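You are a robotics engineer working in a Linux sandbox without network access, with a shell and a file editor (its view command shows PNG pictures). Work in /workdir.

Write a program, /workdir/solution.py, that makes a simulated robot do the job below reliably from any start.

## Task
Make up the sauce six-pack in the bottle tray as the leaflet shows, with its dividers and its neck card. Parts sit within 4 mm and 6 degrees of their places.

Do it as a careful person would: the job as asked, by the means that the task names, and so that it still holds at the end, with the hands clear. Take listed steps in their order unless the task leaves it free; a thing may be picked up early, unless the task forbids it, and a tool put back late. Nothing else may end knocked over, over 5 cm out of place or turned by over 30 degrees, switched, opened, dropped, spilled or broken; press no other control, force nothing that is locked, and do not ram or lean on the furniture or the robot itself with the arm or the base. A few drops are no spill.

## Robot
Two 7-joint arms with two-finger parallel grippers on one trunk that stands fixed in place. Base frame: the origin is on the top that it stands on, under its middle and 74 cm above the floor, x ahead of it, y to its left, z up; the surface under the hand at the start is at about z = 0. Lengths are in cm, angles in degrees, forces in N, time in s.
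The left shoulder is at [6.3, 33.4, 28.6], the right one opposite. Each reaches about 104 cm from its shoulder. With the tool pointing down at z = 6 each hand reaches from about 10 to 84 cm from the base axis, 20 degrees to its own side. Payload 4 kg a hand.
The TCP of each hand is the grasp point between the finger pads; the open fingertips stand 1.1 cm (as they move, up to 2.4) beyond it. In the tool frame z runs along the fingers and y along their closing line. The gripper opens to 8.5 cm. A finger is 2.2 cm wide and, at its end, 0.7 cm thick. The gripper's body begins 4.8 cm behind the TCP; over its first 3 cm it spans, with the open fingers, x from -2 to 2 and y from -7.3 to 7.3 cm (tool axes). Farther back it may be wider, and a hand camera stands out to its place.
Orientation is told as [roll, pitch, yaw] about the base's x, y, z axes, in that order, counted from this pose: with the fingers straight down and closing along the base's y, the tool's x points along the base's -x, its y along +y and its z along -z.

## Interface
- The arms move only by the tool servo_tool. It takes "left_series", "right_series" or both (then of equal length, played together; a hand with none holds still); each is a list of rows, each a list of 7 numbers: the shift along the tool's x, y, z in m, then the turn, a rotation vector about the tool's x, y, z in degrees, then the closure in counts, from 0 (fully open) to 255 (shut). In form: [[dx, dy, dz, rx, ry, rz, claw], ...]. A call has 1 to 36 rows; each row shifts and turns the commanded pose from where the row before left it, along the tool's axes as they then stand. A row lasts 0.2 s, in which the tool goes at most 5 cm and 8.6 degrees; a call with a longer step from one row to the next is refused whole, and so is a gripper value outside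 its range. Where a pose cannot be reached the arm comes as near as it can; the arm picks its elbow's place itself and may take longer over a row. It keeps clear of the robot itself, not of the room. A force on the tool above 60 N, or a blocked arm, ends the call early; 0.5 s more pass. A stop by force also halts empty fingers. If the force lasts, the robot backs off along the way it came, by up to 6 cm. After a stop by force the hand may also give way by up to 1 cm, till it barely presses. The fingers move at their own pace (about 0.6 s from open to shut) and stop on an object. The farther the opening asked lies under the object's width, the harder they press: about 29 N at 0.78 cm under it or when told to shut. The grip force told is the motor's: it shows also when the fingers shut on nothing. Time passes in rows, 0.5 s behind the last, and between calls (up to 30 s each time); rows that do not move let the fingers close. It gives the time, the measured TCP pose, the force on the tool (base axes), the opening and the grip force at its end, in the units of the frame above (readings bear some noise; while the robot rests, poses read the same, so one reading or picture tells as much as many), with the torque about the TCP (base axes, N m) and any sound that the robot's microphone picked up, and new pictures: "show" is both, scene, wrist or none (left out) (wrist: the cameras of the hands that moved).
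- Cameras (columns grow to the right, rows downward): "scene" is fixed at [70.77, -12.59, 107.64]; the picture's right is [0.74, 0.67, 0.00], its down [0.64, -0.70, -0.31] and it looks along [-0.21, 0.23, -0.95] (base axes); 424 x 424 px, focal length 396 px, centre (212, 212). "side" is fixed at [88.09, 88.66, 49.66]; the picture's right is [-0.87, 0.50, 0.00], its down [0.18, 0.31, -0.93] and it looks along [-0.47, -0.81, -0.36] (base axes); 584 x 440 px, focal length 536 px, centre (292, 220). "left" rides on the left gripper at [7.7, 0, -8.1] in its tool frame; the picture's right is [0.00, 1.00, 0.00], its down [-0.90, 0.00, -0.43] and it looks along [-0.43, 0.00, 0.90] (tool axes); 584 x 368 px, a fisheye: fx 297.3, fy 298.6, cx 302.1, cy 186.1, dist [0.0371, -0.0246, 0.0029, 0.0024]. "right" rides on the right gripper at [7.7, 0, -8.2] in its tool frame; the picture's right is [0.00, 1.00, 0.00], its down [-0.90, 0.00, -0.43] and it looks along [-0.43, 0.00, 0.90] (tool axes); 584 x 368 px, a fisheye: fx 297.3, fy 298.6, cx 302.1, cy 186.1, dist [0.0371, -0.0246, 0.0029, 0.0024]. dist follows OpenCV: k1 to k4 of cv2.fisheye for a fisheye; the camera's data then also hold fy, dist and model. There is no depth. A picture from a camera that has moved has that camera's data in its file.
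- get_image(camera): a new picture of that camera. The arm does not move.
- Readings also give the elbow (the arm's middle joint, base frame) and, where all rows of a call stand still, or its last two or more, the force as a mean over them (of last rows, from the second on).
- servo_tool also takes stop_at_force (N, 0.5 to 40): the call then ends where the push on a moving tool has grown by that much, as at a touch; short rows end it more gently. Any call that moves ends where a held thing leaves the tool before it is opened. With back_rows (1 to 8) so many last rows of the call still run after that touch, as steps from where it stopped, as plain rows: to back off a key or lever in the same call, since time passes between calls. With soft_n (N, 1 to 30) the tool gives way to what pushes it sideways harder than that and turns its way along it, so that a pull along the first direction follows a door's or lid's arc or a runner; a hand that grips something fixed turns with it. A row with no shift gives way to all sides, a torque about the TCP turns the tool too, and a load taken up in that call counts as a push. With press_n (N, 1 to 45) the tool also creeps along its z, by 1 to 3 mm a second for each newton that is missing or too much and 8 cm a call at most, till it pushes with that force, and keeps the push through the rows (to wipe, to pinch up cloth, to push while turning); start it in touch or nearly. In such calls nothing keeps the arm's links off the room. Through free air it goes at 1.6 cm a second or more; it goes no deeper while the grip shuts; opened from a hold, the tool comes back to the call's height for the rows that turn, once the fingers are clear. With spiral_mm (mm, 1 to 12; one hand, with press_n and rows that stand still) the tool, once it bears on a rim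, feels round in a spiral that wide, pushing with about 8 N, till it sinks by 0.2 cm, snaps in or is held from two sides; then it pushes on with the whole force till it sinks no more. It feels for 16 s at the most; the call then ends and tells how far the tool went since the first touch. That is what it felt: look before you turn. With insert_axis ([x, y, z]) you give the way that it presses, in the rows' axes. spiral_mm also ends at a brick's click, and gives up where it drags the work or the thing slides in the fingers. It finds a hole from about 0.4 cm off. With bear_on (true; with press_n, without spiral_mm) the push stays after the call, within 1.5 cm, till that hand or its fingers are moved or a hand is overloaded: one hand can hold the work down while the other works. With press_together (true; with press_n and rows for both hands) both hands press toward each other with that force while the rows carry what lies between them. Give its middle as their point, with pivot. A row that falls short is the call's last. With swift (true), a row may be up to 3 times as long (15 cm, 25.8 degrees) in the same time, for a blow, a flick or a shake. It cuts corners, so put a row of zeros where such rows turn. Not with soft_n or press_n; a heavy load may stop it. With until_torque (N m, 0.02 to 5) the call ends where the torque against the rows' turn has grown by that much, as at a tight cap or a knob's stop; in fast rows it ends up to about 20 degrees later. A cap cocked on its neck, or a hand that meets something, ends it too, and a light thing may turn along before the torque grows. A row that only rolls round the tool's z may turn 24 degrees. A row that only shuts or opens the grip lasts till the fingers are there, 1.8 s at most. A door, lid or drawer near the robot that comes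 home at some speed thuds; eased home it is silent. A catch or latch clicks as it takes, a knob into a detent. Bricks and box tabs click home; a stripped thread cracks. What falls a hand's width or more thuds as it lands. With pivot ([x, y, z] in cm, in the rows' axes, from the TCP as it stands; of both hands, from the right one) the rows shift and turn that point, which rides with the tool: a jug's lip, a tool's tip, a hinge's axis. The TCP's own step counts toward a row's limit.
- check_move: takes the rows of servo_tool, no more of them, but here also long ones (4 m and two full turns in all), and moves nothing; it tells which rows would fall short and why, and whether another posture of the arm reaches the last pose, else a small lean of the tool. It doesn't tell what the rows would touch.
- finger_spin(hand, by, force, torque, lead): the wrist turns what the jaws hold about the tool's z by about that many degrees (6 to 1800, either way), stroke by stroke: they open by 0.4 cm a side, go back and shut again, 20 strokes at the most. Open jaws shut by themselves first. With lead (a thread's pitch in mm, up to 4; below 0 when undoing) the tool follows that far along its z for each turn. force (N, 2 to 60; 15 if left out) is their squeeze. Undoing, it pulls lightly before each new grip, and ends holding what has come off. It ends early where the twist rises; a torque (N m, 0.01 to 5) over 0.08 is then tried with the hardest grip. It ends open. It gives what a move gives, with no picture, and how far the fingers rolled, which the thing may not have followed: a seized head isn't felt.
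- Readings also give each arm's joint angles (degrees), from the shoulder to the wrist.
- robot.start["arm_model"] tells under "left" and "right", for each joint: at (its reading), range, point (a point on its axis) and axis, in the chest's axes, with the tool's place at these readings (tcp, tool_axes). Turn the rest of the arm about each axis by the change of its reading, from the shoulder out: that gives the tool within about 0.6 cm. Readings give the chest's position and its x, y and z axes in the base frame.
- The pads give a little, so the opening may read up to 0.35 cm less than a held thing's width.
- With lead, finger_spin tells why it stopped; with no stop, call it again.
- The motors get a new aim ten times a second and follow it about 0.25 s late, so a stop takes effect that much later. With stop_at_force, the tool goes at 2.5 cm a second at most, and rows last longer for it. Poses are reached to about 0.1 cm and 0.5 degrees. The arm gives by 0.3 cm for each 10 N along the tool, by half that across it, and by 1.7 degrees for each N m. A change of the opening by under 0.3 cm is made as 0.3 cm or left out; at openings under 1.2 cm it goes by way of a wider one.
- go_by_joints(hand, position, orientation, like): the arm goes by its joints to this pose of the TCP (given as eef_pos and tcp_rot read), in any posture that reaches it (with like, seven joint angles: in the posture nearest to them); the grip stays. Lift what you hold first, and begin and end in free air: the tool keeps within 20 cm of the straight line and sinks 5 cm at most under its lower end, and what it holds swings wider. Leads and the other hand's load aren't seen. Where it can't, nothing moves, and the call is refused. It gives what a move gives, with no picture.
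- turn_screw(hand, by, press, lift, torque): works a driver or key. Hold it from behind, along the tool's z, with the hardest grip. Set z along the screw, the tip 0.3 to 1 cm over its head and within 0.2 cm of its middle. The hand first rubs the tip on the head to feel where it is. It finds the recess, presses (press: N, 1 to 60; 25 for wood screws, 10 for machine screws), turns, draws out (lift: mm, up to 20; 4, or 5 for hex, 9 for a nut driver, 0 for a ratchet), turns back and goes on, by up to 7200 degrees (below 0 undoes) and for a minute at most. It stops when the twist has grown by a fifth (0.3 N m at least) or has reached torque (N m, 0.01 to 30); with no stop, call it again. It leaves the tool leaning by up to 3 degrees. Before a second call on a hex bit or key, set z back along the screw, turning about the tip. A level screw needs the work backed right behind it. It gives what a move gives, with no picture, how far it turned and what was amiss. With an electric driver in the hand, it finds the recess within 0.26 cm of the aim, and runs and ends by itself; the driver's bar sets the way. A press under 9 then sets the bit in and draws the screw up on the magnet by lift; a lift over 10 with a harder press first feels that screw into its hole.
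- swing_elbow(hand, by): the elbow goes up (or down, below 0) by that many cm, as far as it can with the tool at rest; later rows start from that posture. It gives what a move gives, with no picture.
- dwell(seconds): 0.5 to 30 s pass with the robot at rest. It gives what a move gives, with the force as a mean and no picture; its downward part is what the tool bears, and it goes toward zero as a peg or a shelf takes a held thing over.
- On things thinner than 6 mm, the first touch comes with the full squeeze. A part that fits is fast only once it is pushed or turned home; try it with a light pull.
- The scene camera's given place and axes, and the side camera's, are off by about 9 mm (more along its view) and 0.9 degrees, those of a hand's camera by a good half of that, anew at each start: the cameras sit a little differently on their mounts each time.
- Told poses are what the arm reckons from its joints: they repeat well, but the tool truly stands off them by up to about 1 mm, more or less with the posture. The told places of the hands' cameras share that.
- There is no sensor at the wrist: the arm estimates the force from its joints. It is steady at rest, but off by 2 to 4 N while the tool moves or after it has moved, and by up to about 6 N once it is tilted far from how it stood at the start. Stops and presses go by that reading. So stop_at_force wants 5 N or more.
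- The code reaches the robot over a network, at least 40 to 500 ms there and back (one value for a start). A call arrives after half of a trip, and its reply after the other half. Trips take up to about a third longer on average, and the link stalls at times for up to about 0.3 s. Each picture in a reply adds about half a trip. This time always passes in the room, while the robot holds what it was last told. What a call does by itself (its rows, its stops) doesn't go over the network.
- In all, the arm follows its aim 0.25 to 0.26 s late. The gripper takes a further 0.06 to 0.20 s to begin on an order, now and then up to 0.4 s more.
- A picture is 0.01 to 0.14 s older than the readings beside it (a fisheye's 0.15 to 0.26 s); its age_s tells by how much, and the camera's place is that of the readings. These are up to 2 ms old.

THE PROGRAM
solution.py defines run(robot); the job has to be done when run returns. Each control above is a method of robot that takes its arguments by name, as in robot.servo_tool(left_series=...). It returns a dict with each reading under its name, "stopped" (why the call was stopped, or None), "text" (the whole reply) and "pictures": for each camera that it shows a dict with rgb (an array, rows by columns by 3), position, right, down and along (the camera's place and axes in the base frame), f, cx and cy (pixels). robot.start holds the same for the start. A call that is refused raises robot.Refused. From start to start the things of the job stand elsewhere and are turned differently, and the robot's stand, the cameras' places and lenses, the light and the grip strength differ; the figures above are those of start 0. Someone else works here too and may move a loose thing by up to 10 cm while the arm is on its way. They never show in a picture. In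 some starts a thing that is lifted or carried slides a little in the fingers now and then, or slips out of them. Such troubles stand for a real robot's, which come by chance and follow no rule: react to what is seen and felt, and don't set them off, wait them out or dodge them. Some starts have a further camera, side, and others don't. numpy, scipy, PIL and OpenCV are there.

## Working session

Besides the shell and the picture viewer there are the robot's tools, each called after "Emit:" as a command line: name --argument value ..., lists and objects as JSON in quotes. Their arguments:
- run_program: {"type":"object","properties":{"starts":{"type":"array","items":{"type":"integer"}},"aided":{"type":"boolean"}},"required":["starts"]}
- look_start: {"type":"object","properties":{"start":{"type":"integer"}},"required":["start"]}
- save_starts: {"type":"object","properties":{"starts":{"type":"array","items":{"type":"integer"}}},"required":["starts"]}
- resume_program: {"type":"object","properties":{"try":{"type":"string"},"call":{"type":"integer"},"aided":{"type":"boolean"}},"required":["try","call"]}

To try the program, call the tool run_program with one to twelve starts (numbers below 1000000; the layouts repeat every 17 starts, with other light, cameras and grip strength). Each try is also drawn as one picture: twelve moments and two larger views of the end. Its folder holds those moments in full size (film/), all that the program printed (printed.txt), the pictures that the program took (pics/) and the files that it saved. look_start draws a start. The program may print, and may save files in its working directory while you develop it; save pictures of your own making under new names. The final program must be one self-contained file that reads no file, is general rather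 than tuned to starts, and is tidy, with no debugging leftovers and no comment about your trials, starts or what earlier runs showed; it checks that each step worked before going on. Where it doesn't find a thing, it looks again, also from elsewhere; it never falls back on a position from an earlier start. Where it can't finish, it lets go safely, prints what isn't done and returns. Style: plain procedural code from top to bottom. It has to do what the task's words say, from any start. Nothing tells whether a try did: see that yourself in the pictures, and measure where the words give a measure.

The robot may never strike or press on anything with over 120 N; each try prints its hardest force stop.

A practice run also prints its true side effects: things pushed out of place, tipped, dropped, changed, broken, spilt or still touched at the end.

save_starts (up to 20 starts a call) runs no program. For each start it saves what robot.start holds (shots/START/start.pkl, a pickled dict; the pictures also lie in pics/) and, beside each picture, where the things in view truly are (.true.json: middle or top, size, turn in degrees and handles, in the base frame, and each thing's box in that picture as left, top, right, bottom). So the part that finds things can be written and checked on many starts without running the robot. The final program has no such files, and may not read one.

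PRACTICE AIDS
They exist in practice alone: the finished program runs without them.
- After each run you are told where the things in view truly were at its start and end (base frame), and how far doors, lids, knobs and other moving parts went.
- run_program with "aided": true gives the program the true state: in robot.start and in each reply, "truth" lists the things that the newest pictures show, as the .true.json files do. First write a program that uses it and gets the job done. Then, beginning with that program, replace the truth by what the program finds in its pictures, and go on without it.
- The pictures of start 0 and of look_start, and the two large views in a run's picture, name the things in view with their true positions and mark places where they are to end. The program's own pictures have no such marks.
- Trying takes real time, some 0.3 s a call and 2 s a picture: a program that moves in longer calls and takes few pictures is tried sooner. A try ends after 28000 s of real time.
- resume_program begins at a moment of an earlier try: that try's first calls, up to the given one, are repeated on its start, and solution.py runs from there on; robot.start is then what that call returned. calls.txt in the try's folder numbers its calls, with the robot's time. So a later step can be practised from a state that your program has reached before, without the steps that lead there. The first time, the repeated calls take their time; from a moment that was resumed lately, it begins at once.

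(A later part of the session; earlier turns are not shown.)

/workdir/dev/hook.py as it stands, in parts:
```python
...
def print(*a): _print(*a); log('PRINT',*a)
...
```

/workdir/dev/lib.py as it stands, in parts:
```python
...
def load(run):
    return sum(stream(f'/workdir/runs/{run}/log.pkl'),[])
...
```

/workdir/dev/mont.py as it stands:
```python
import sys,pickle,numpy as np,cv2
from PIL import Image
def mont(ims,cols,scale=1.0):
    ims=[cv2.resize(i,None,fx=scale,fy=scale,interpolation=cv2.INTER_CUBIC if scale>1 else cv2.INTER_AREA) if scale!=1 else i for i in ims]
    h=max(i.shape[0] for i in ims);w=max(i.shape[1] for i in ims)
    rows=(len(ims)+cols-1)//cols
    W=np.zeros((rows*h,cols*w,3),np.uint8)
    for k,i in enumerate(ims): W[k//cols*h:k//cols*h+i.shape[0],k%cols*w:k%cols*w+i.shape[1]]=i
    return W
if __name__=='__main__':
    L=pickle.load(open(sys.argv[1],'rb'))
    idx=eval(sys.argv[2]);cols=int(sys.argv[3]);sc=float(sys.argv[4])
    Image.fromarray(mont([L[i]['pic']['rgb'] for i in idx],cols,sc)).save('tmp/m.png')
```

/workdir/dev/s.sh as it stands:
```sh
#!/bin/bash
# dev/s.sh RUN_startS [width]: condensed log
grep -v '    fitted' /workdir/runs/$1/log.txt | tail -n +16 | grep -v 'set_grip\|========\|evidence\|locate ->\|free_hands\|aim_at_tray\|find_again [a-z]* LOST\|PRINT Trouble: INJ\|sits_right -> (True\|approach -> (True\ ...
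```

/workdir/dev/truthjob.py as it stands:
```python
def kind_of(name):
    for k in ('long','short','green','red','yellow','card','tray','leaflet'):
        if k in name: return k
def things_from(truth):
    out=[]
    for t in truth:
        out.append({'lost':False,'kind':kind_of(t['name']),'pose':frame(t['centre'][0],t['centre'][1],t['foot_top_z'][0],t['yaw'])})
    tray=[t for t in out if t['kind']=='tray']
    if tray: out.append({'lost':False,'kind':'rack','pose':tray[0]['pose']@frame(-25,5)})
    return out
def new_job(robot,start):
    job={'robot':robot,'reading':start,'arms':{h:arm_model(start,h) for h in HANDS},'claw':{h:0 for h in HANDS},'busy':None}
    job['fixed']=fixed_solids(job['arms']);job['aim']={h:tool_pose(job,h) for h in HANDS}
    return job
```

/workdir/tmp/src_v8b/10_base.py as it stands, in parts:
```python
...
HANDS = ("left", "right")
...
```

Emit:
run_program --starts '[600,601,602,603,604,605,606,607,609,610,611,612]' --aided true

```text
start 600: the program ran to its end; ended at 304 s after 110 calls; force stops 0; side effects: none; picture: runs/028_start600/film.png
truly, at the start (base frame, cm): long divider middle [29.0, 50.0, 3.5], turned -90.0 degrees; short divider middle [21.0, 50.0, 3.5], turned -90.0 degrees; short divider middle [25.0, 50.0, 3.5], turned -90.0 degrees; red sauce bottle middle [41.0, -4.1, 6.5], turned -131.0 degrees; red sauce bottle middle [25.2, -16.4, 6.5], turned -119.0 degrees; green sauce bottle middle [10.7, 11.4, 6.5], turned 173.0 degrees; green sauce bottle middle [7.9, 21.9, 6.5], turned -137.0 degrees; yellow sauce bottle middle [25.2, -8.0, 6.5], turned -39.0 degrees; yellow sauce bottle middle [27.7, 3.9, 6.5], turned -168.0 degrees; neck card middle [6.0, 46.9, 3.2], turned -13.0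 degrees; six-pack leaflet middle [47.2, 37.0, 13.3], turned -76.0 degrees; bottle tray middle [20.0, 25.0, 2.6], turned -90.0 degrees
truly, at the end (base frame, cm): long divider middle [50.1, -17.8, 0.2], turned 1.0 degrees; short divider middle [21.0, 50.0, 3.5], turned -90.0 degrees; short divider middle [24.8, 50.0, 3.5], turned -90.0 degrees; red sauce bottle middle [41.0, -4.1, 6.5], turned -131.0 degrees; red sauce bottle middle [25.2, -16.4, 6.5], turned -119.0 degrees; green sauce bottle middle [10.7, 11.4, 6.5], turned 173.0 degrees; green sauce bottle middle [7.9, 21.9, 6.5], turned -137.0 degrees; yellow sauce bottle middle [25.2, -8.0, 6.5], turned -39.0 degrees; yellow sauce bottle middle [27.7, 3.9, 6.5], turned -168.0 degrees; neck card middle [6.0, 46.9, 3.2], turned -13.0 degrees
Trouble: INJECT 56.
Trouble: the left arm finds no free way.
Trouble: the left arm finds no free way.
Trouble: the left arm finds no free way.
Trouble: the left arm finds no free way.
Trouble: the left arm finds no free way.
Trouble: the left arm finds no free way.
Trouble: the left arm finds no free way.
Trouble: the left arm finds no free way.
Trouble: the left arm finds no free way.
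Not in place: long divider, short divider, short divider, green bottle, green bottle, red bottle, red bottle, yellow bottle, yellow bottle, neck card.
t 303.4 calls 110 cpu 67 MB 253

start 601: the program ran to its end; ended at 617 s after 281 calls; force stops 0; side effects: none; picture: runs/028_start601/film.png
truly, at the start (base frame, cm): long divider middle [55.9, 43.1, 3.5], turned -135.0 degrees; short divider middle [50.2, 48.8, 3.5], turned -135.0 degrees; short divider middle [53.0, 46.0, 3.5], turned -135.0 degrees; red sauce bottle middle [23.3, -1.5, 6.5], turned -144.0 degrees; red sauce bottle middle [1.5, 17.0, 6.5], turned 5.0 degrees; green sauce bottle middle [9.9, 8.7, 6.5], turned -35.0 degrees; green sauce bottle middle [22.2, 17.3, 6.5], turned 41.0 degrees; yellow sauce bottle middle [36.9, 20.5, 6.5], turned 95.0 degrees; yellow sauce bottle middle [15.2, 1.1, 6.5], turned 6.0 degrees; neck card middle [27.9, 50.3, 3.2], turned -178.0 degrees; six-pack leaflet middle [50.0, 8.4, 13.3], turned -131.0 degrees; bottle tray middle [31.8, 31.8, 2.6], turned -135.0 degrees
truly, at the end (base frame, cm): long divider middle [31.9, 31.8, 3.2], turned -135.0 degrees; short divider middle [30.1, 29.9, 3.2], turned -45.0 degrees; short divider middle [33.9, 33.6, 3.2], turned 135.0 degrees; red sauce bottle middle [23.3, -1.5, 6.5], turned -144.0 degrees; red sauce bottle middle [1.5, 17.0, 6.5], turned 5.0 degrees; green sauce bottle middle [9.9, 8.7, 6.5], turned -35.0 degrees; green sauce bottle middle [22.2, 17.3, 6.5], turned 41.0 degrees; yellow sauce bottle middle [36.9, 20.5, 6.5], turned 95.0 degrees; yellow sauce bottle middle [15.2, 1.1, 6.5], turned 6.0 degrees; neck card middle [27.9, 50.3, 3.2], turned -178.0 degrees
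Trouble: INJECT 58.
Trouble: INJECT 153.
Not in place: green bottle, green bottle, red bottle, red bottle, yellow bottle, yellow bottle, neck card.
t 616.7 calls 281 cpu 114 MB 256

start 602: the program ran to its end; ended at 683 s after 288 calls; force stops 0; side effects: none; picture: runs/028_start602/film.png
truly, at the start (base frame, cm): long divider middle [29.0, 50.0, 3.5], turned -90.0 degrees; short divider middle [21.0, 50.0, 3.5], turned -90.0 degrees; short divider middle [25.0, 50.0, 3.5], turned -90.0 degrees; red sauce bottle middle [5.7, 11.7, 6.5], turned 135.0 degrees; red sauce bottle middle [31.7, 21.6, 6.5], turned 45.0 degrees; green sauce bottle middle [15.4, -18.1, 6.5], turned -172.0 degrees; green sauce bottle middle [6.4, 23.7, 6.5], turned 54.0 degrees; yellow sauce bottle middle [32.7, 6.2, 6.5], turned 60.0 degrees; yellow sauce bottle middle [23.1, 5.8, 6.5], turned -71.0 degrees; neck card middle [5.9, 54.8, 3.2], turned 84.0 degrees; six-pack leaflet middle [47.7, 34.9, 13.3], turned -90.0 degrees; bottle tray middle [20.0, 25.0, 2.6], turned -90.0 degrees
truly, at the end (base frame, cm): long divider middle [20.1, 25.0, 3.2], turned 90.0 degrees; short divider middle [20.2, 27.7, 3.2], turned 0.0 degrees; short divider middle [20.1, 22.4, 3.2], turned -180.0 degrees; red sauce bottle middle [5.7, 11.7, 6.5], turned 135.0 degrees; red sauce bottle middle [31.7, 21.6, 6.5], turned 45.0 degrees; green sauce bottle middle [15.4, -18.1, 6.5], turned -172.0 degrees; green sauce bottle middle [6.4, 23.7, 6.5], turned 54.0 degrees; yellow sauce bottle middle [32.7, 6.2, 6.5], turned 60.0 degrees; yellow sauce bottle middle [23.1, 5.8, 6.5], turned -71.0 degrees; neck card middle [5.9, 54.8, 3.2], turned 84.0 degrees
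Trouble: INJECT 55.
Trouble: INJECT 152.
Not in place: green bottle, green bottle, red bottle, red bottle, yellow bottle, yellow bottle, neck card.
t 683.0 calls 288 cpu 104 MB 255

start 603: the program ran to its end; ended at 539 s after 235 calls; force stops 0; side effects: none; picture: runs/028_start603/film.png
truly, at the start (base frame, cm): long divider middle [31.0, -40.0, 3.5], turned 90.0 degrees; short divider middle [39.0, -40.0, 3.5], turned 90.0 degrees; short divider middle [35.0, -40.0, 3.5], turned 90.0 degrees; red sauce bottle middle [56.3, -18.7, 6.5], turned 3.0 degrees; red sauce bottle middle [45.5, 13.7, 6.5], turned 108.0 degrees; green sauce bottle middle [26.6, 24.0, 6.5], turned 4.0 degrees; green sauce bottle middle [36.4, 9.6, 6.5], turned -162.0 degrees; yellow sauce bottle middle [50.9, -3.3, 6.5], turned -47.0 degrees; yellow sauce bottle middle [48.4, 30.6, 6.5], turned -54.0 degrees; neck card middle [49.2, -47.6, 3.2], turned -107.0 degrees; bottle tray middle [40.0, -15.0, 2.6], turned 90.0 degrees; six-pack leaflet middle [20.1, -3.8, 13.3], turned 91.0 degrees
truly, at the end (base frame, cm): long divider middle [40.1, -15.0, 3.2], turned -90.0 degrees; short divider middle [40.1, -17.6, 3.2], turned -180.0 degrees; short divider middle [40.1, -12.3, 3.2], turned 0.0 degrees; red sauce bottle middle [56.3, -18.7, 6.5], turned 3.0 degrees; red sauce bottle middle [45.5, 13.7, 6.5], turned 108.0 degrees; green sauce bottle middle [26.6, 24.0, 6.5], turned 4.0 degrees; green sauce bottle middle [36.4, 9.6, 6.5], turned -162.0 degrees; yellow sauce bottle middle [50.9, -3.3, 6.5], turned -47.0 degrees; yellow sauce bottle middle [48.4, 30.6, 6.5], turned -54.0 degrees; neck card middle [49.2, -47.6, 3.2], turned -107.0 degrees
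Trouble: INJECT 53.
Trouble: INJECT 120.
Trouble: INJECT 183.
Not in place: green bottle, green bottle, red bottle, red bottle, yellow bottle, yellow bottle, neck card.
t 539.0 calls 235 cpu 55 MB 257

start 604: the program ran to its end; ended at 669 s after 325 calls; force stops 0; side effects: none; picture: runs/028_start604/film.png
truly, at the start (base frame, cm): long divider middle [55.9, 43.1, 3.5], turned -135.0 degrees; short divider middle [50.2, 48.8, 3.5], turned -135.0 degrees; short divider middle [53.0, 46.0, 3.5], turned -135.0 degrees; red sauce bottle middle [3.9, 21.4, 6.5], turned -69.0 degrees; red sauce bottle middle [43.3, 29.2, 6.5], turned -117.0 degrees; green sauce bottle middle [27.5, 18.2, 6.5], turned 56.0 degrees; green sauce bottle middle [17.4, 18.9, 6.5], turned -143.0 degrees; yellow sauce bottle middle [13.4, 0.2, 6.5], turned 88.0 degrees; yellow sauce bottle middle [3.7, 9.3, 6.5], turned 41.0 degrees; neck card middle [22.8, 44.5, 3.2], turned -118.0 degrees; six-pack leaflet middle [49.0, 7.8, 13.3], turned -136.0 degrees; bottle tray middle [31.8, 31.8, 2.6], turned -135.0 degrees
truly, at the end (base frame, cm): long divider middle [31.8, 31.8, 3.2], turned -135.0 degrees; short divider middle [30.0, 29.9, 3.2], turned -46.0 degrees; short divider middle [33.7, 33.7, 3.2], turned -45.0 degrees; red sauce bottle middle [3.9, 21.4, 6.5], turned -69.0 degrees; red sauce bottle middle [43.3, 29.2, 6.5], turned -117.0 degrees; green sauce bottle middle [27.5, 18.2, 6.5], turned 56.0 degrees; green sauce bottle middle [17.4, 18.9, 6.5], turned -143.0 degrees; yellow sauce bottle middle [13.4, 0.2, 6.5], turned 88.0 degrees; yellow sauce bottle middle [3.7, 9.3, 6.5], turned 41.0 degrees; neck card middle [22.8, 44.5, 3.2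], turned -118.0 degrees
Trouble: INJECT 58.
Trouble: INJECT 89.
Trouble: INJECT 141.
Trouble: INJECT 261.
Trouble: the short divider is not in the hand.
Not in place: green bottle, green bottle, red bottle, red bottle, yellow bottle, yellow bottle, neck card.
t 668.6 calls 325 cpu 112 MB 256

start 605: the program ran to its end; ended at 885 s after 353 calls; force stops 0; side effects: none; picture: runs/028_start605/film.png
truly, at the start (base frame, cm): long divider middle [29.0, 50.0, 3.5], turned -90.0 degrees; short divider middle [21.0, 50.0, 3.5], turned -90.0 degrees; short divider middle [25.0, 50.0, 3.5], turned -90.0 degrees; red sauce bottle middle [4.7, 14.9, 6.5], turned 84.0 degrees; red sauce bottle middle [24.3, -9.4, 6.5], turned 41.0 degrees; green sauce bottle middle [8.7, 3.1, 6.5], turned 164.0 degrees; green sauce bottle middle [26.3, 7.2, 6.5], turned 10.0 degrees; yellow sauce bottle middle [33.1, 31.3, 6.5], turned -19.0 degrees; yellow sauce bottle middle [45.0, 0.8, 6.5], turned -14.0 degrees; neck card middle [7.8, 47.2, 3.2], turned 175.0 degrees; six-pack leaflet middle [49.4, 35.9, 13.3], turned -87.0 degrees; bottle tray middle [20.0, 25.0, 2.6], turned -90.0 degrees
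truly, at the end (base frame, cm): long divider middle [20.0, 25.0, 3.2], turned -90.0 degrees; short divider middle [20.1, 27.6, 3.2], turned 0.0 degrees; short divider middle [20.0, 22.4, 3.2], turned -180.0 degrees; red sauce bottle middle [4.7, 14.9, 6.5], turned 84.0 degrees; red sauce bottle middle [24.3, -9.4, 6.5], turned 41.0 degrees; green sauce bottle middle [8.7, 3.1, 6.5], turned 164.0 degrees; green sauce bottle middle [26.3, 7.2, 6.5], turned 10.0 degrees; yellow sauce bottle middle [33.1, 31.3, 6.5], turned -19.0 degrees; yellow sauce bottle middle [45.0, 0.8, 6.5], turned -14.0 degrees; neck card middle [7.7, 47.2, 3.2], turned 175.0 degrees
Trouble: INJECT 54.
Trouble: INJECT 125.
Not in place: green bottle, green bottle, red bottle, red bottle, yellow bottle, yellow bottle, neck card.
t 885.2 calls 353 cpu 161 MB 255

start 606: the program ran to its end; ended at 807 s after 331 calls; force stops 0; side effects: none; picture: runs/028_start606/film.png
truly, at the start (base frame, cm): long divider middle [14.9, 13.4, 3.5], turned 45.0 degrees; short divider middle [20.5, 7.8, 3.5], turned 45.0 degrees; short divider middle [17.7, 10.6, 3.5], turned 45.0 degrees; red sauce bottle middle [51.7, 30.9, 6.5], turned 114.0 degrees; red sauce bottle middle [55.8, 42.4, 6.5], turned -168.0 degrees; green sauce bottle middle [63.6, 57.8, 6.5], turned 117.0 degrees; green sauce bottle middle [44.0, 15.4, 6.5], turned -177.0 degrees; yellow sauce bottle middle [39.3, 44.3, 6.5], turned 11.0 degrees; yellow sauce bottle middle [69.6, 31.2, 6.5], turned 105.0 degrees; neck card middle [37.3, 2.5, 3.2], turned 143.0 degrees; six-pack leaflet middle [26.3, 53.3, 13.3], turned 44.0 degrees; bottle tray middle [38.9, 24.7, 2.6], turned 45.0 degrees
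truly, at the end (base frame, cm): long divider middle [39.0, 24.6, 3.2], turned 45.0 degrees; short divider middle [40.9, 26.5, 3.2], turned -45.0 degrees; short divider middle [37.2, 22.8, 3.2], turned 135.0 degrees; red sauce bottle middle [51.7, 30.9, 6.5], turned 114.0 degrees; red sauce bottle middle [55.8, 42.4, 6.5], turned -168.0 degrees; green sauce bottle middle [63.6, 57.8, 6.5], turned 117.0 degrees; green sauce bottle middle [44.0, 15.4, 6.5], turned -177.0 degrees; yellow sauce bottle middle [39.3, 44.3, 6.5], turned 11.0 degrees; yellow sauce bottle middle [69.6, 31.2, 6.5], turned 105.0 degrees; neck card middle [37.3, 2.5, 3.2], turned 143.0 degrees
Trouble: INJECT 60.
Trouble: INJECT 113.
Trouble: INJECT 244.
Trouble: INJECT 275.
Not in place: green bottle, green bottle, red bottle, red bottle, yellow bottle, yellow bottle, neck card.
t 807.2 calls 331 cpu 95 MB 255

start 607: the program ran to its end; ended at 1187 s after 475 calls; force stops 0; side effects: none; picture: runs/028_start607/film.png
truly, at the start (base frame, cm): long divider middle [29.0, 50.0, 3.5], turned -90.0 degrees; short divider middle [21.0, 50.0, 3.5], turned -90.0 degrees; short divider middle [25.0, 50.0, 3.5], turned -90.0 degrees; red sauce bottle middle [21.9, -15.3, 6.5], turned -149.0 degrees; red sauce bottle middle [12.8, 4.2, 6.5], turned 54.0 degrees; green sauce bottle middle [41.8, -14.2, 6.5], turned -142.0 degrees; green sauce bottle middle [7.5, 13.3, 6.5], turned 108.0 degrees; yellow sauce bottle middle [2.6, -20.7, 6.5], turned -178.0 degrees; yellow sauce bottle middle [28.5, -6.2, 6.5], turned 97.0 degrees; neck card middle [9.0, 62.4, 3.2], turned 61.0 degrees; six-pack leaflet middle [51.5, 24.5, 13.3], turned -106.0 degrees; bottle tray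 middle [20.0, 25.0, 2.6], turned -90.0 degrees
truly, at the end (base frame, cm): long divider middle [20.0, 25.0, 3.2], turned 90.0 degrees; short divider middle [22.5, 49.7, 2.2], turned -91.0 degrees; short divider middle [22.6, 50.6, 2.5], turned -90.0 degrees; red sauce bottle middle [21.9, -15.3, 6.5], turned -149.0 degrees; red sauce bottle middle [12.8, 4.2, 6.5], turned 54.0 degrees; green sauce bottle middle [41.8, -14.2, 6.5], turned -142.0 degrees; green sauce bottle middle [7.5, 13.3, 6.5], turned 108.0 degrees; yellow sauce bottle middle [2.6, -20.7, 6.5], turned -178.0 degrees; yellow sauce bottle middle [28.5, -6.2, 6.5], turned 97.0 degrees; neck card middle [9.0, 62.4, 3.2], turned 61.0 degrees
Trouble: INJECT 58.
Trouble: INJECT 89.
Trouble: INJECT 152.
Trouble: INJECT 208.
Trouble: the short divider is not in the hand.
Trouble: the short divider is not to be found.
Trouble: the short divider is not in the hand.
Trouble: the short divider is not to be found.
Trouble: the short divider is not in the hand.
Trouble: the short divider is not to be found.
Not in place: short divider, short divider, green bottle, green bottle, red bottle, red bottle, yellow bottle, yellow bottle, neck card.
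t 1187.0 calls 475 cpu 213 MB 293

start 609: the program ran to its end; ended at 653 s after 282 calls; force stops 0; side effects: none; picture: runs/028_start609/film.png
truly, at the start (base frame, cm): long divider middle [11.0, 0.0, 3.5], turned 90.0 degrees; short divider middle [19.0, 0.0, 3.5], turned 90.0 degrees; short divider middle [15.0, 0.0, 3.5], turned 90.0 degrees; red sauce bottle middle [18.6, 41.1, 6.5], turned -23.0 degrees; red sauce bottle middle [9.8, 20.6, 6.5], turned -121.0 degrees; green sauce bottle middle [-5.2, 56.7, 6.5], turned 102.0 degrees; green sauce bottle middle [34.7, 27.3, 6.5], turned -62.0 degrees; yellow sauce bottle middle [5.0, 53.8, 6.5], turned 81.0 degrees; yellow sauce bottle middle [16.0, 67.7, 6.5], turned -120.0 degrees; neck card middle [30.4, 2.8, 3.2], turned -14.0 degrees; bottle tray middle [20.0, 25.0, 2.6], turned 90.0 degrees
truly, at the end (base frame, cm): long divider middle [20.0, 25.0, 3.2], turned 90.0 degrees; short divider middle [20.0, 22.4, 3.2], turned -180.0 degrees; short divider middle [19.9, 27.7, 3.2], turned 0.0 degrees; red sauce bottle middle [18.6, 41.1, 6.5], turned -23.0 degrees; red sauce bottle middle [9.8, 20.6, 6.5], turned -121.0 degrees; green sauce bottle middle [-5.2, 56.7, 6.5], turned 102.0 degrees; green sauce bottle middle [34.7, 27.3, 6.5], turned -62.0 degrees; yellow sauce bottle middle [5.0, 53.8, 6.5], turned 81.0 degrees; yellow sauce bottle middle [16.0, 67.7, 6.5], turned -120.0 degrees; neck card middle [30.4, 2.8, 3.2], turned -14.0 degrees
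Trouble: INJECT 56.
Trouble: INJECT 157.
Trouble: INJECT 188.
Trouble: INJECT 240.
Not in place: green bottle, green bottle, red bottle, red bottle, yellow bottle, yellow bottle, neck card.
t 653.3 calls 282 cpu 80 MB 254

start 610: the program ran to its end; ended at 699 s after 325 calls; force stops 1, the hardest at 60 N; side effects: sauce short1 on the floor; picture: runs/028_start610/film.png
truly, at the start (base frame, cm): long divider middle [29.0, 50.0, 3.5], turned -90.0 degrees; short divider middle [21.0, 50.0, 3.5], turned -90.0 degrees; short divider middle [25.0, 50.0, 3.5], turned -90.0 degrees; red sauce bottle middle [17.3, -1.0, 6.5], turned 74.0 degrees; red sauce bottle middle [20.3, 8.8, 6.5], turned -90.0 degrees; green sauce bottle middle [27.3, 7.3, 6.5], turned 88.0 degrees; green sauce bottle middle [8.8, 14.3, 6.5], turned 78.0 degrees; yellow sauce bottle middle [35.1, 0.0, 6.5], turned -32.0 degrees; yellow sauce bottle middle [20.4, -9.9, 6.5], turned 20.0 degrees; neck card middle [8.7, 47.9, 3.2], turned 96.0 degrees; six-pack leaflet middle [46.9, 32.8, 13.3], turned -94.0 degrees; bottle tray middle [20.0, 25.0, 2.6], turned -90.0 degrees
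truly, at the end (base frame, cm): long divider middle [20.0, 24.9, 3.2], turned 90.0 degrees; short divider middle [20.7, 51.9, 3.5], turned -90.0 degrees; short divider middle [-6.7, 77.6, -73.8], turned 75.0 degrees; red sauce bottle middle [17.3, -1.0, 6.5], turned 74.0 degrees; red sauce bottle middle [20.3, 8.8, 6.5], turned -90.0 degrees; green sauce bottle middle [27.3, 7.3, 6.5], turned 88.0 degrees; green sauce bottle middle [8.8, 14.3, 6.5], turned 78.0 degrees; yellow sauce bottle middle [35.1, 0.0, 6.5], turned -32.0 degrees; yellow sauce bottle middle [20.4, -9.9, 6.5], turned 20.0 degrees; neck card middle [8.7, 47.9, 3.2], turned 96.0 degrees
Trouble: INJECT 57.
Trouble: INJECT 125.
Trouble: the short divider is not in the hand.
Trouble: INJECT 188.
Trouble: the short divider is not to be found.
Trouble: the short divider is not to be found.
Trouble: the short divider is not to be found.
Not in place: short divider, short divider, green bottle, green bottle, red bottle, red bottle, yellow bottle, yellow bottle, neck card.
t 699.0 calls 325 cpu 129 MB 292

start 611: the program ran to its end; ended at 680 s after 316 calls; force stops 0; side effects: none; picture: runs/028_start611/film.png
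truly, at the start (base frame, cm): long divider middle [29.0, 50.0, 3.5], turned -90.0 degrees; short divider middle [21.0, 50.0, 3.5], turned -90.0 degrees; short divider middle [25.0, 50.0, 3.5], turned -90.0 degrees; red sauce bottle middle [34.5, 2.0, 6.5], turned -74.0 degrees; red sauce bottle middle [16.3, 7.9, 6.5], turned -44.0 degrees; green sauce bottle middle [21.3, -14.9, 6.5], turned 36.0 degrees; green sauce bottle middle [27.0, 2.0, 6.5], turned 104.0 degrees; yellow sauce bottle middle [31.6, 20.7, 6.5], turned -118.0 degrees; yellow sauce bottle middle [22.0, -6.3, 6.5], turned -95.0 degrees; neck card middle [9.6, 49.7, 3.2], turned -77.0 degrees; six-pack leaflet middle [49.1, 30.9, 13.3], turned -84.0 degrees; bottle tray middle [20.0, 25.0, 2.6], turned -90.0 degrees
truly, at the end (base frame, cm): long divider middle [20.0, 25.1, 3.2], turned 90.0 degrees; short divider middle [20.0, 27.7, 3.2], turned 180.0 degrees; short divider middle [20.0, 22.5, 3.2], turned 0.0 degrees; red sauce bottle middle [34.5, 2.0, 6.5], turned -74.0 degrees; red sauce bottle middle [16.3, 7.9, 6.5], turned -44.0 degrees; green sauce bottle middle [21.3, -14.9, 6.5], turned 36.0 degrees; green sauce bottle middle [27.0, 2.0, 6.5], turned 104.0 degrees; yellow sauce bottle middle [31.6, 20.7, 6.5], turned -118.0 degrees; yellow sauce bottle middle [22.0, -6.3, 6.5], turned -95.0 degrees; neck card middle [10.8, 59.7, 3.2], turned -76.0 degrees
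Trouble: INJECT 56.
Trouble: INJECT 87.
Trouble: INJECT 138.
Trouble: INJECT 169.
Trouble: INJECT 254.
Not in place: green bottle, green bottle, red bottle, red bottle, yellow bottle, yellow bottle, neck card.
t 679.9 calls 316 cpu 89 MB 254

start 612: the program ran to its end; ended at 560 s after 259 calls; force stops 0; side effects: none; picture: runs/028_start612/film.png
truly, at the start (base frame, cm): long divider middle [31.0, -20.0, 3.5], turned 90.0 degrees; short divider middle [39.0, -20.0, 3.5], turned 90.0 degrees; short divider middle [35.0, -20.0, 3.5], turned 90.0 degrees; red sauce bottle middle [41.4, 20.9, 6.5], turned -20.0 degrees; red sauce bottle middle [58.2, 26.0, 6.5], turned -12.0 degrees; green sauce bottle middle [26.8, 43.4, 6.5], turned -167.0 degrees; green sauce bottle middle [33.3, 29.6, 6.5], turned 26.0 degrees; yellow sauce bottle middle [56.0, -2.1, 6.5], turned 148.0 degrees; yellow sauce bottle middle [48.3, 37.5, 6.5], turned -34.0 degrees; neck card middle [52.5, -20.0, 3.2], turned -161.0 degrees; bottle tray middle [40.0, 5.0, 2.6], turned 90.0 degrees; six-pack leaflet middle [18.2, 1.0, 13.3], turned 92.0 degrees
truly, at the end (base frame, cm): long divider middle [40.0, 5.0, 3.2], turned 90.0 degrees; short divider middle [40.0, 2.4, 3.2], turned -180.0 degrees; short divider middle [40.0, 7.7, 3.2], turned -180.0 degrees; red sauce bottle middle [41.4, 20.9, 6.5], turned -20.0 degrees; red sauce bottle middle [58.2, 26.0, 6.5], turned -12.0 degrees; green sauce bottle middle [26.8, 43.4, 6.5], turned -167.0 degrees; green sauce bottle middle [33.3, 29.6, 6.5], turned 26.0 degrees; yellow sauce bottle middle [56.0, -2.1, 6.5], turned 148.0 degrees; yellow sauce bottle middle [48.3, 37.5, 6.5], turned -34.0 degrees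; neck card middle [52.5, -20.0, 3.2], turned -161.0 degrees
Trouble: INJECT 54.
Trouble: INJECT 124.
Trouble: INJECT 219.
Not in place: green bottle, green bottle, red bottle, red bottle, yellow bottle, yellow bottle, neck card.
t 559.5 calls 259 cpu 72 MB 254
```

```bash
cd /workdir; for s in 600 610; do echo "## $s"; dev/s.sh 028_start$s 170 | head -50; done
```

```text
## 600
[c40] plan_step -> left cost 5.6 grip 0.3,2.6 lean 30 to [20.06 24.99 0.3 ] lean 0
[c52] take -> 0.28 (0.0s)
[c53] INJECT lean long 0.46
[c71] find_again -> long at [26.48 49.93 4.44] lean 40 err [-0.02 0.13 0.14] tilt 40 (12.8s)
[c71] plan_step -> left cost 18.3 grip 0.3,2.0 lean 35 to [ 50. -15. 13.] lean 45 HANDOVER
[c80] take -> 0.28 (0.0s)
[c91] PRINT Trouble: the left arm finds no free way.
[c92] put_aside 
[c92] PRINT Trouble: the left arm finds no free way.
[c93] put_aside 
[c93] PRINT Trouble: the left arm finds no free way.
[c94] put_aside 
[c94] PRINT Trouble: the left arm finds no free way.
[c95] put_aside 
[c95] PRINT Trouble: the left arm finds no free way.
[c96] put_aside 
[c96] PRINT Trouble: the left arm finds no free way.
[c97] put_aside 
[c97] PRINT Trouble: the left arm finds no free way.
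[c98] put_aside 
[c98] PRINT Trouble: the left arm finds no free way.
[c99] put_aside 
[c99] PRINT Trouble: the left arm finds no free way.
[c101] stopped servo_tool stopped in row 5 (right hand): the force on the tool changed by as much as was asked
[c110] PRINT Not in place: long divider, short divider, short divider, green bottle, green bottle, red bottle, red bottle, yellow bottle, yellow bottle, neck card.
## 610
[c41] plan_step -> left cost 6.2 grip 0.3,2.6 lean 30 to [19.95 25.02 0.3 ] lean 0
[c53] take -> 0.26 (0.0s)
[c54] INJECT drop long -0.38
[c72] find_again -> long at [26.86 50.08 3.84] lean 50 err [-0.04 0.08 0.04] tilt 49 (13.6s)
[c72] plan_step -> left cost 17.7 grip 0.3,2.0 lean 20 to [50. 0. 13.] lean 45 HANDOVER
[c81] take -> 0.26 (0.0s)
[c82] REFUSED go_by_joints it found no way there; nothing moved
[c98] take -> 0.26 (1.3s)
[c107] lower -> (True, array([-0.03, 0.02, -0.05, 0.08, 0.1 , -0.12]), [0.3, -0.2, 0.5]) (0.0s)
[c111] plan_step -> right cost 5.2 grip 0.3,2.6 lean 20 to [19.96 22.37 0.3 ] lean 0
[c121] take -> 0.26 (0.0s)
[c122] INJECT lean short -0.11
[c145] find_again -> short at [21.39 49.79 3.5 ] lean 0 err [0.09 0.09 0. ] tilt 7 (10.8s)
[c145] plan_step -> left cost 6.0 grip 0.3,2.6 lean 20 to [19.96 22.37 0.3 ] lean 0
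[c156] stopped servo_tool stopped in row 1 (left hand): the force on the tool passed its limit at 60 N (the readings are from after the stop)
[c157] PRINT Trouble: the short divider is not in the hand.
[c172] find_again -> short at [24.93 50.15 3.5 ] lean 0 err [-0.07 0.05 0. ] tilt 0 (8.5s)
[c172] plan_step -> left cost 5.0 grip 0.3,2.6 lean 20 to [19.96 22.37 0.3 ] lean 0
[c184] take -> 0.26 (0.0s)
[c185] INJECT lean short 0.93
[c203] find_again -> short at [22.29 49.86 4.53] lean 33 err [0.09 0.06 0.13] tilt 36 (10.0s)
[c203] plan_step -> DRAG left [-0.02 3.5 0. ] short at [22.29 49.86 4.53] lean 33 err [0.09 0.06 0.13] tilt 36 (0.5s)
[c212] drag -> short LOST at [22.28 53.36 4.53] lean 33 err [-0.82 1.36 0.63] tilt 43 (0.0s)
[c224] find_again -> short at [23.19 52.09 3.88] lean 41 err [ 0.09 0.09 -0.02] tilt 43 (11.1s)
[c224] plan_step -> DRAG left [0.01 3.5 0. ] short at [23.19 52.09 3.88] lean 41 err [ 0.09 0.09 -0.02] tilt 43 (0.5s)
[c233] drag -> short LOST at [23.2 55.59 3.88] lean 41 err [2.5 3.69 0.38] tilt 7 (0.0s)
[c263] PRINT Trouble: the short divider is not to be found.
[c293] PRINT Trouble: the short divider is not to be found.
[c323] PRINT Trouble: the short divider is not to be found.
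[c325] PRINT Not in place: short divider, short divider, green bottle, green bottle, red bottle, red bottle, yellow bottle, yellow bottle, neck card.
```

```bash
cd /workdir && dev/s.sh 028_start607 150 | sed -n 8,50p; echo '## 604'; dev/s.sh 028_start604 150 | tail -n 14
```

```text
[c104] find_again -> long at [26.76 50.55 4.23] lean 38 err [ 0.26 -0.05 -0.07] tilt 40 (13.2s)
[c104] plan_step -> left cost 17.8 grip 5.8,7.4 lean 90 to [ 60. -15. 13.] lean 45 HANDOVER
[c113] take -> 5.75 (0.0s)
[c128] take -> 0.27 (0.1s)
[c134] lower -> (True, array([ 0.08, -0.01, -0.55, -0. , -0.2 , -0.02]), [-1.4, -2.3, 8.4]) (0.0s)
[c138] plan_step -> right cost 4.9 grip 0.3,2.6 lean 20 to [20.07 22.37 0.3 ] lean 0
[c148] take -> 0.27 (0.0s)
[c149] INJECT lean short 0.01
[c172] find_again -> short at [22.17 49.81 2.15] lean 90 err [ 0.17 0.01 -0.05] tilt 90 (12.4s)
[c172] plan_step -> left cost 5.8 grip 0.3,2.6 lean 20 to [20.07 22.37 0.3 ] lean 0
[c180] approach -> (False, 'short LOST at [25.5 50.14 2.17] lean 0 err [ 0.2 -0.06 -1.33] tilt 7') (0.8s)
[c192] find_again -> short at [25.58 50.15 3.5 ] lean 0 err [ 0.28 -0.05 0. ] tilt 7 (9.2s)
[c192] plan_step -> left cost 4.4 grip 0.3,2.6 lean 20 to [20.07 22.37 0.3 ] lean 0
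[c204] take -> 0.32 (0.0s)
[c205] INJECT lean short 0.33
[c223] find_again -> short at [22.46 50.8 2.4 ] lean 89 err [ 0.16 0.1 -0.1 ] tilt 90 (9.2s)
[c223] plan_step -> left cost 12.3 grip 5.8,7.2 lean 90 to [ 60. -15. 13.] lean 45 HANDOVER
[c232] take -> 5.91 (0.0s)
[c241] PRINT Trouble: the short divider is not in the hand.
[c244] put_aside 
[c251] lower -> (True, array([ 0.02, -0.02, 0.01, 0.01, 0.15, 0.1 ]), [0.3, -2.5, -0.9]) (0.0s)
[c283] PRINT Trouble: the short divider is not to be found.
[c314] find_again -> short at [22.53 50.72 2.38] lean 90 err [ 0.13 0.12 -0.12] tilt 90 (21.5s)
[c314] plan_step -> left cost 12.3 grip 5.8,7.2 lean 90 to [ 60. -15. 13.] lean 45 HANDOVER
[c323] take -> 5.83 (0.0s)
[c324] REFUSED go_by_joints it found no way there; nothing moved
[c334] PRINT Trouble: the short divider is not in the hand.
[c337] put_aside 
[c342] REFUSED go_by_joints it found no way there; nothing moved
[c346] lower -> (True, array([ 0.04, -0. , 0.04, -0.15, -0.28, -0. ]), [0.8, -1.8, 0.9]) (0.0s)
[c378] PRINT Trouble: the short divider is not to be found.
[c409] find_again -> short at [22.63 50.72 2.35] lean 90 err [ 0.13 0.12 -0.15] tilt 90 (20.6s)
[c409] plan_step -> left cost 12.2 grip 5.8,7.2 lean 90 to [ 60. -15. 13.] lean 45 HANDOVER
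[c418] take -> 5.81 (0.0s)
[c419] REFUSED go_by_joints it found no way there; nothing moved
[c429] PRINT Trouble: the short divider is not in the hand.
[c432] put_aside 
[c437] REFUSED go_by_joints it found no way there; nothing moved
[c441] lower -> (True, array([-0. , 0.01, 0.03, 0.11, 0.01, -0.09]), [0.7, -0.6, 1.2]) (0.0s)
[c473] PRINT Trouble: the short divider is not to be found.
[c475] PRINT Not in place: short divider, short divider, green bottle, green bottle, red bottle, red bottle, yellow bottle, yellow bottle, neck card.
## 604
[c233] stopped servo_tool stopped in row 1 (right hand): the force on the tool changed by as much as was asked
[c236] lower -> (True, array([ 0.19, -0.05, -0.45, -0.1 , 0.5 , 0.39]), [-0.1, 0.7, 7.4]) (0.0s)
[c240] plan_step -> left cost 3.5 grip 0.3,2.6 lean 0 to [33.74 33.63 0.3 ] lean 0
[c257] take -> 0.29 (0.0s)
[c258] INJECT drop short -0.14
[c276] find_again -> short at [55.52 47.44 4.9 ] lean 0 err [ 0.02 -0.06 0. ] tilt 0 (7.4s)
[c276] plan_step -> left cost 2.5 grip 0.3,2.6 lean 0 to [33.74 33.63 0.3 ] lean 0
[c288] stopped servo_tool stopped in row 4 (left hand): the held thing left the tool
[c288] PRINT Trouble: the short divider is not in the hand.
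[c303] find_again -> short at [57.21 48.8 4.78] lean 29 err [ 0.11 -0. -0.02] tilt 30 (8.6s)
[c303] plan_step -> left cost 4.1 grip 0.3,2.6 lean 20 to [33.74 33.63 0.3 ] lean 0
[c312] take -> 0.29 (0.0s)
[c317] lower -> (True, array([-0.01, -0.02, 0.05, 0.01, -0.1 , 0.02]), [1.4, 0.2, 3.0]) (0.0s)
[c325] PRINT Not in place: green bottle, green bottle, red bottle, red bottle, yellow bottle, yellow bottle, neck card.
```

```bash
cd /workdir && export OMP_NUM_THREADS=1 && cat tmp/i.py; python - <<'E'
exec(open('dev/lib.py').read())
L=load('028_start610');ims=[]
for n,l in enumerate(L):
    if l['cam'] in HANDS and (126<=l['call']<=170 or 215<=l['call']<=246):
        sh=[(np.round(t['centre'],1).tolist(),t['tilt']) for t in l['truth'] if 'short' in t['name']]
        print(n,l['call'],l['tag'],sh)
E
```

```text
exec(open('dev/lib.py').read())
ims=[]
for spec in sys.argv[1:]:
    run,calls=spec.split(':');L=load(run);calls=eval(calls)
    for c in calls:
        l=min(L,key=lambda l:abs(l['call']-c));im=cv2.resize(img(l),(584,368)) if l['cam'] not in HANDS else img(l).copy()
        cv2.putText(im,f"{run[-3:]} c{l['call']} {l['cam']} {l['tag']}",(4,16),0,.55,(255,0,255),2);ims.append(im)
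show(ims,3)
38 137 find_again [([21.3, 49.7, 3.5], 7), ([24.7, 50.0, 3.5], 7)]
39 139 find_again [([21.3, 49.7, 3.5], 7), ([24.7, 50.0, 3.5], 7)]
40 141 find_again [([21.3, 49.7, 3.5], 7), ([24.7, 50.0, 3.5], 7)]
41 143 find_again [([21.3, 49.7, 3.5], 7), ([24.7, 50.0, 3.5], 7)]
44 148 approach [([21.3, 49.7, 3.5], 7), ([24.7, 50.0, 3.5], 7)]
47 152 approach [([21.3, 49.7, 3.5], 7), ([24.7, 50.0, 3.5], 7)]
48 164 find_again [([21.3, 49.7, 3.5], 7), ([25.0, 50.1, 3.5], 1)]
49 166 find_again [([21.3, 49.7, 3.5], 7), ([25.0, 50.1, 3.5], 1)]
50 168 find_again [([21.3, 49.7, 3.5], 7), ([25.0, 50.1, 3.5], 0)]
51 170 find_again [([21.3, 49.7, 3.5], 7), ([25.0, 50.1, 3.5], 0)]
67 216 find_again [([20.7, 51.9, 3.5], 7), ([23.1, 52.0, 3.9], 43)]
68 218 find_again [([20.7, 51.9, 3.5], 7), ([23.1, 52.0, 3.9], 43)]
69 220 find_again [([20.7, 51.9, 3.5], 7), ([23.1, 52.0, 3.9], 43)]
70 222 find_again [([20.7, 51.9, 3.5], 7), ([23.1, 52.0, 3.9], 43)]
73 227 approach [([20.7, 51.9, 3.5], 7), ([23.1, 52.0, 3.9], 43)]
76 237 find_again [([20.7, 51.9, 3.5], 7), ([-6.7, 77.6, -73.8], 90)]
77 239 find_again [([20.7, 51.9, 3.5], 7), ([-6.7, 77.6, -73.8], 90)]
78 241 find_again [([20.7, 51.9, 3.5], 7), ([-6.7, 77.6, -73.8], 90)]
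79 243 find_again [([20.7, 51.9, 3.5], 7), ([-6.7, 77.6, -73.8], 90)]
```

```bash
cd /workdir && export OMP_NUM_THREADS=1 && python tmp/i.py '028_start610:[139,148,152,218,227,237]'; sed -n 153,158p runs/028_start610/calls.txt; sed -n 227,238p runs/028_start610/calls.txt; grep -E ' c(14[5-9]|15[0-9])\]' runs/028_start610/log.txt | grep -v '    fitted' | cut -c1-200; grep -E ' c2(2[4-9]|3[0-9])\]' runs/028_start610/log.txt | grep -v '    fitted' | cut -c1-200
```

```text
153 325.3 s servo_tool
154 328.9 s servo_tool
155 329.9 s servo_tool
156 331.1 s servo_tool
157 332.2 s dwell
158 333.3 s servo_tool
227 478.9 s get_image
228 479.0 s get_image
229 480.2 s servo_tool
230 483.9 s servo_tool
231 486.2 s servo_tool
232 487.4 s servo_tool
233 488.6 s servo_tool
234 489.3 s servo_tool
235 491.7 s go_by_joints
236 492.1 s get_image
237 495.8 s go_by_joints
238 496.2 s get_image
[ 298.6 c145] locate -> (True, [38, 39, 40, 41, 42, 43]) (3.4s)
[ 298.6 c145] find_again -> short at [21.39 49.79  3.5 ] yaw 90.1 lean 0 err [0.09 0.09 0.  ] dyaw 0.1 tilt 7 (10.8s)
[ 298.6 c145] plan_step ======== short
[ 298.6 c145] plan_step -> left cost 6.0 grip 0.3,2.6 lean 20 to [19.96 22.37  0.3 ] lean 0 | short at [24.46 50.11  3.5 ] yaw 90.2 lean 0 err [-0.24  0.11  0.  ] dyaw 0.2 tilt 7 (0.4s)
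[ 310.4 c146] set_grip -> ('left', 2.6, 2.61) (0.0s)
[ 324.0 c153] approach -> (True, 'short at [24.56 50.1   3.5 ] yaw 88.3 lean 0 err [-0.14  0.1   0.  ] dyaw -1.7 tilt 7') (1.1s)
[ 328.9 c156]   stopped servo_tool stopped in row 1 (left hand): the force on the tool passed its limit at 60 N (the readings are from after the stop); the commanded pose is now the mea
[ 329.9 c156] set_grip -> ('left', 0, 0.33) (0.0s)
[ 331.1 c157] take TROUBLE the short divider is not in the hand
[ 331.1 c157] PRINT Trouble: the short divider is not in the hand.
[ 331.1 c157] free_hands 
[ 333.3 c159] set_grip -> ('left', 2.6, 2.61) (0.0s)
[ 456.6 c224] locate -> (True, [67, 68, 69, 70, 71, 72]) (4.4s)
[ 456.6 c224] find_again -> short at [23.19 52.09  3.88] yaw -90.2 lean 41 err [ 0.09  0.09 -0.02] dyaw -0.2 tilt 43 (11.1s)
[ 456.6 c224] plan_step ======== short
[ 456.6 c224] plan_step -> DRAG left [0.01 3.5  0.  ] short at [23.19 52.09  3.88] yaw -90.2 lean 41 err [ 0.09  0.09 -0.02] dyaw -0.2 tilt 43 (0.5s)
[ 469.4 c225] set_grip -> ('left', 3.0, 3.0) (0.0s)
[ 478.4 c229] approach -> (True, 'short at [23.19 52.09  3.88] yaw -90.2 lean 41 err [ 0.09  0.09 -0.02] dyaw -0.2 tilt 43') (0.5s)
[ 487.4 c233] drag -> short LOST at [23.2  55.59  3.88] yaw -90.2 lean 41 err [2.5  3.69 0.38] dyaw -0.2 tilt 7 (0.0s)
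[ 489.3 c235] find_again short LOST at [23.2  55.59  3.88] yaw -90.2 lean 41 err [2.5  3.69 0.38] dyaw -0.2 tilt 7
```

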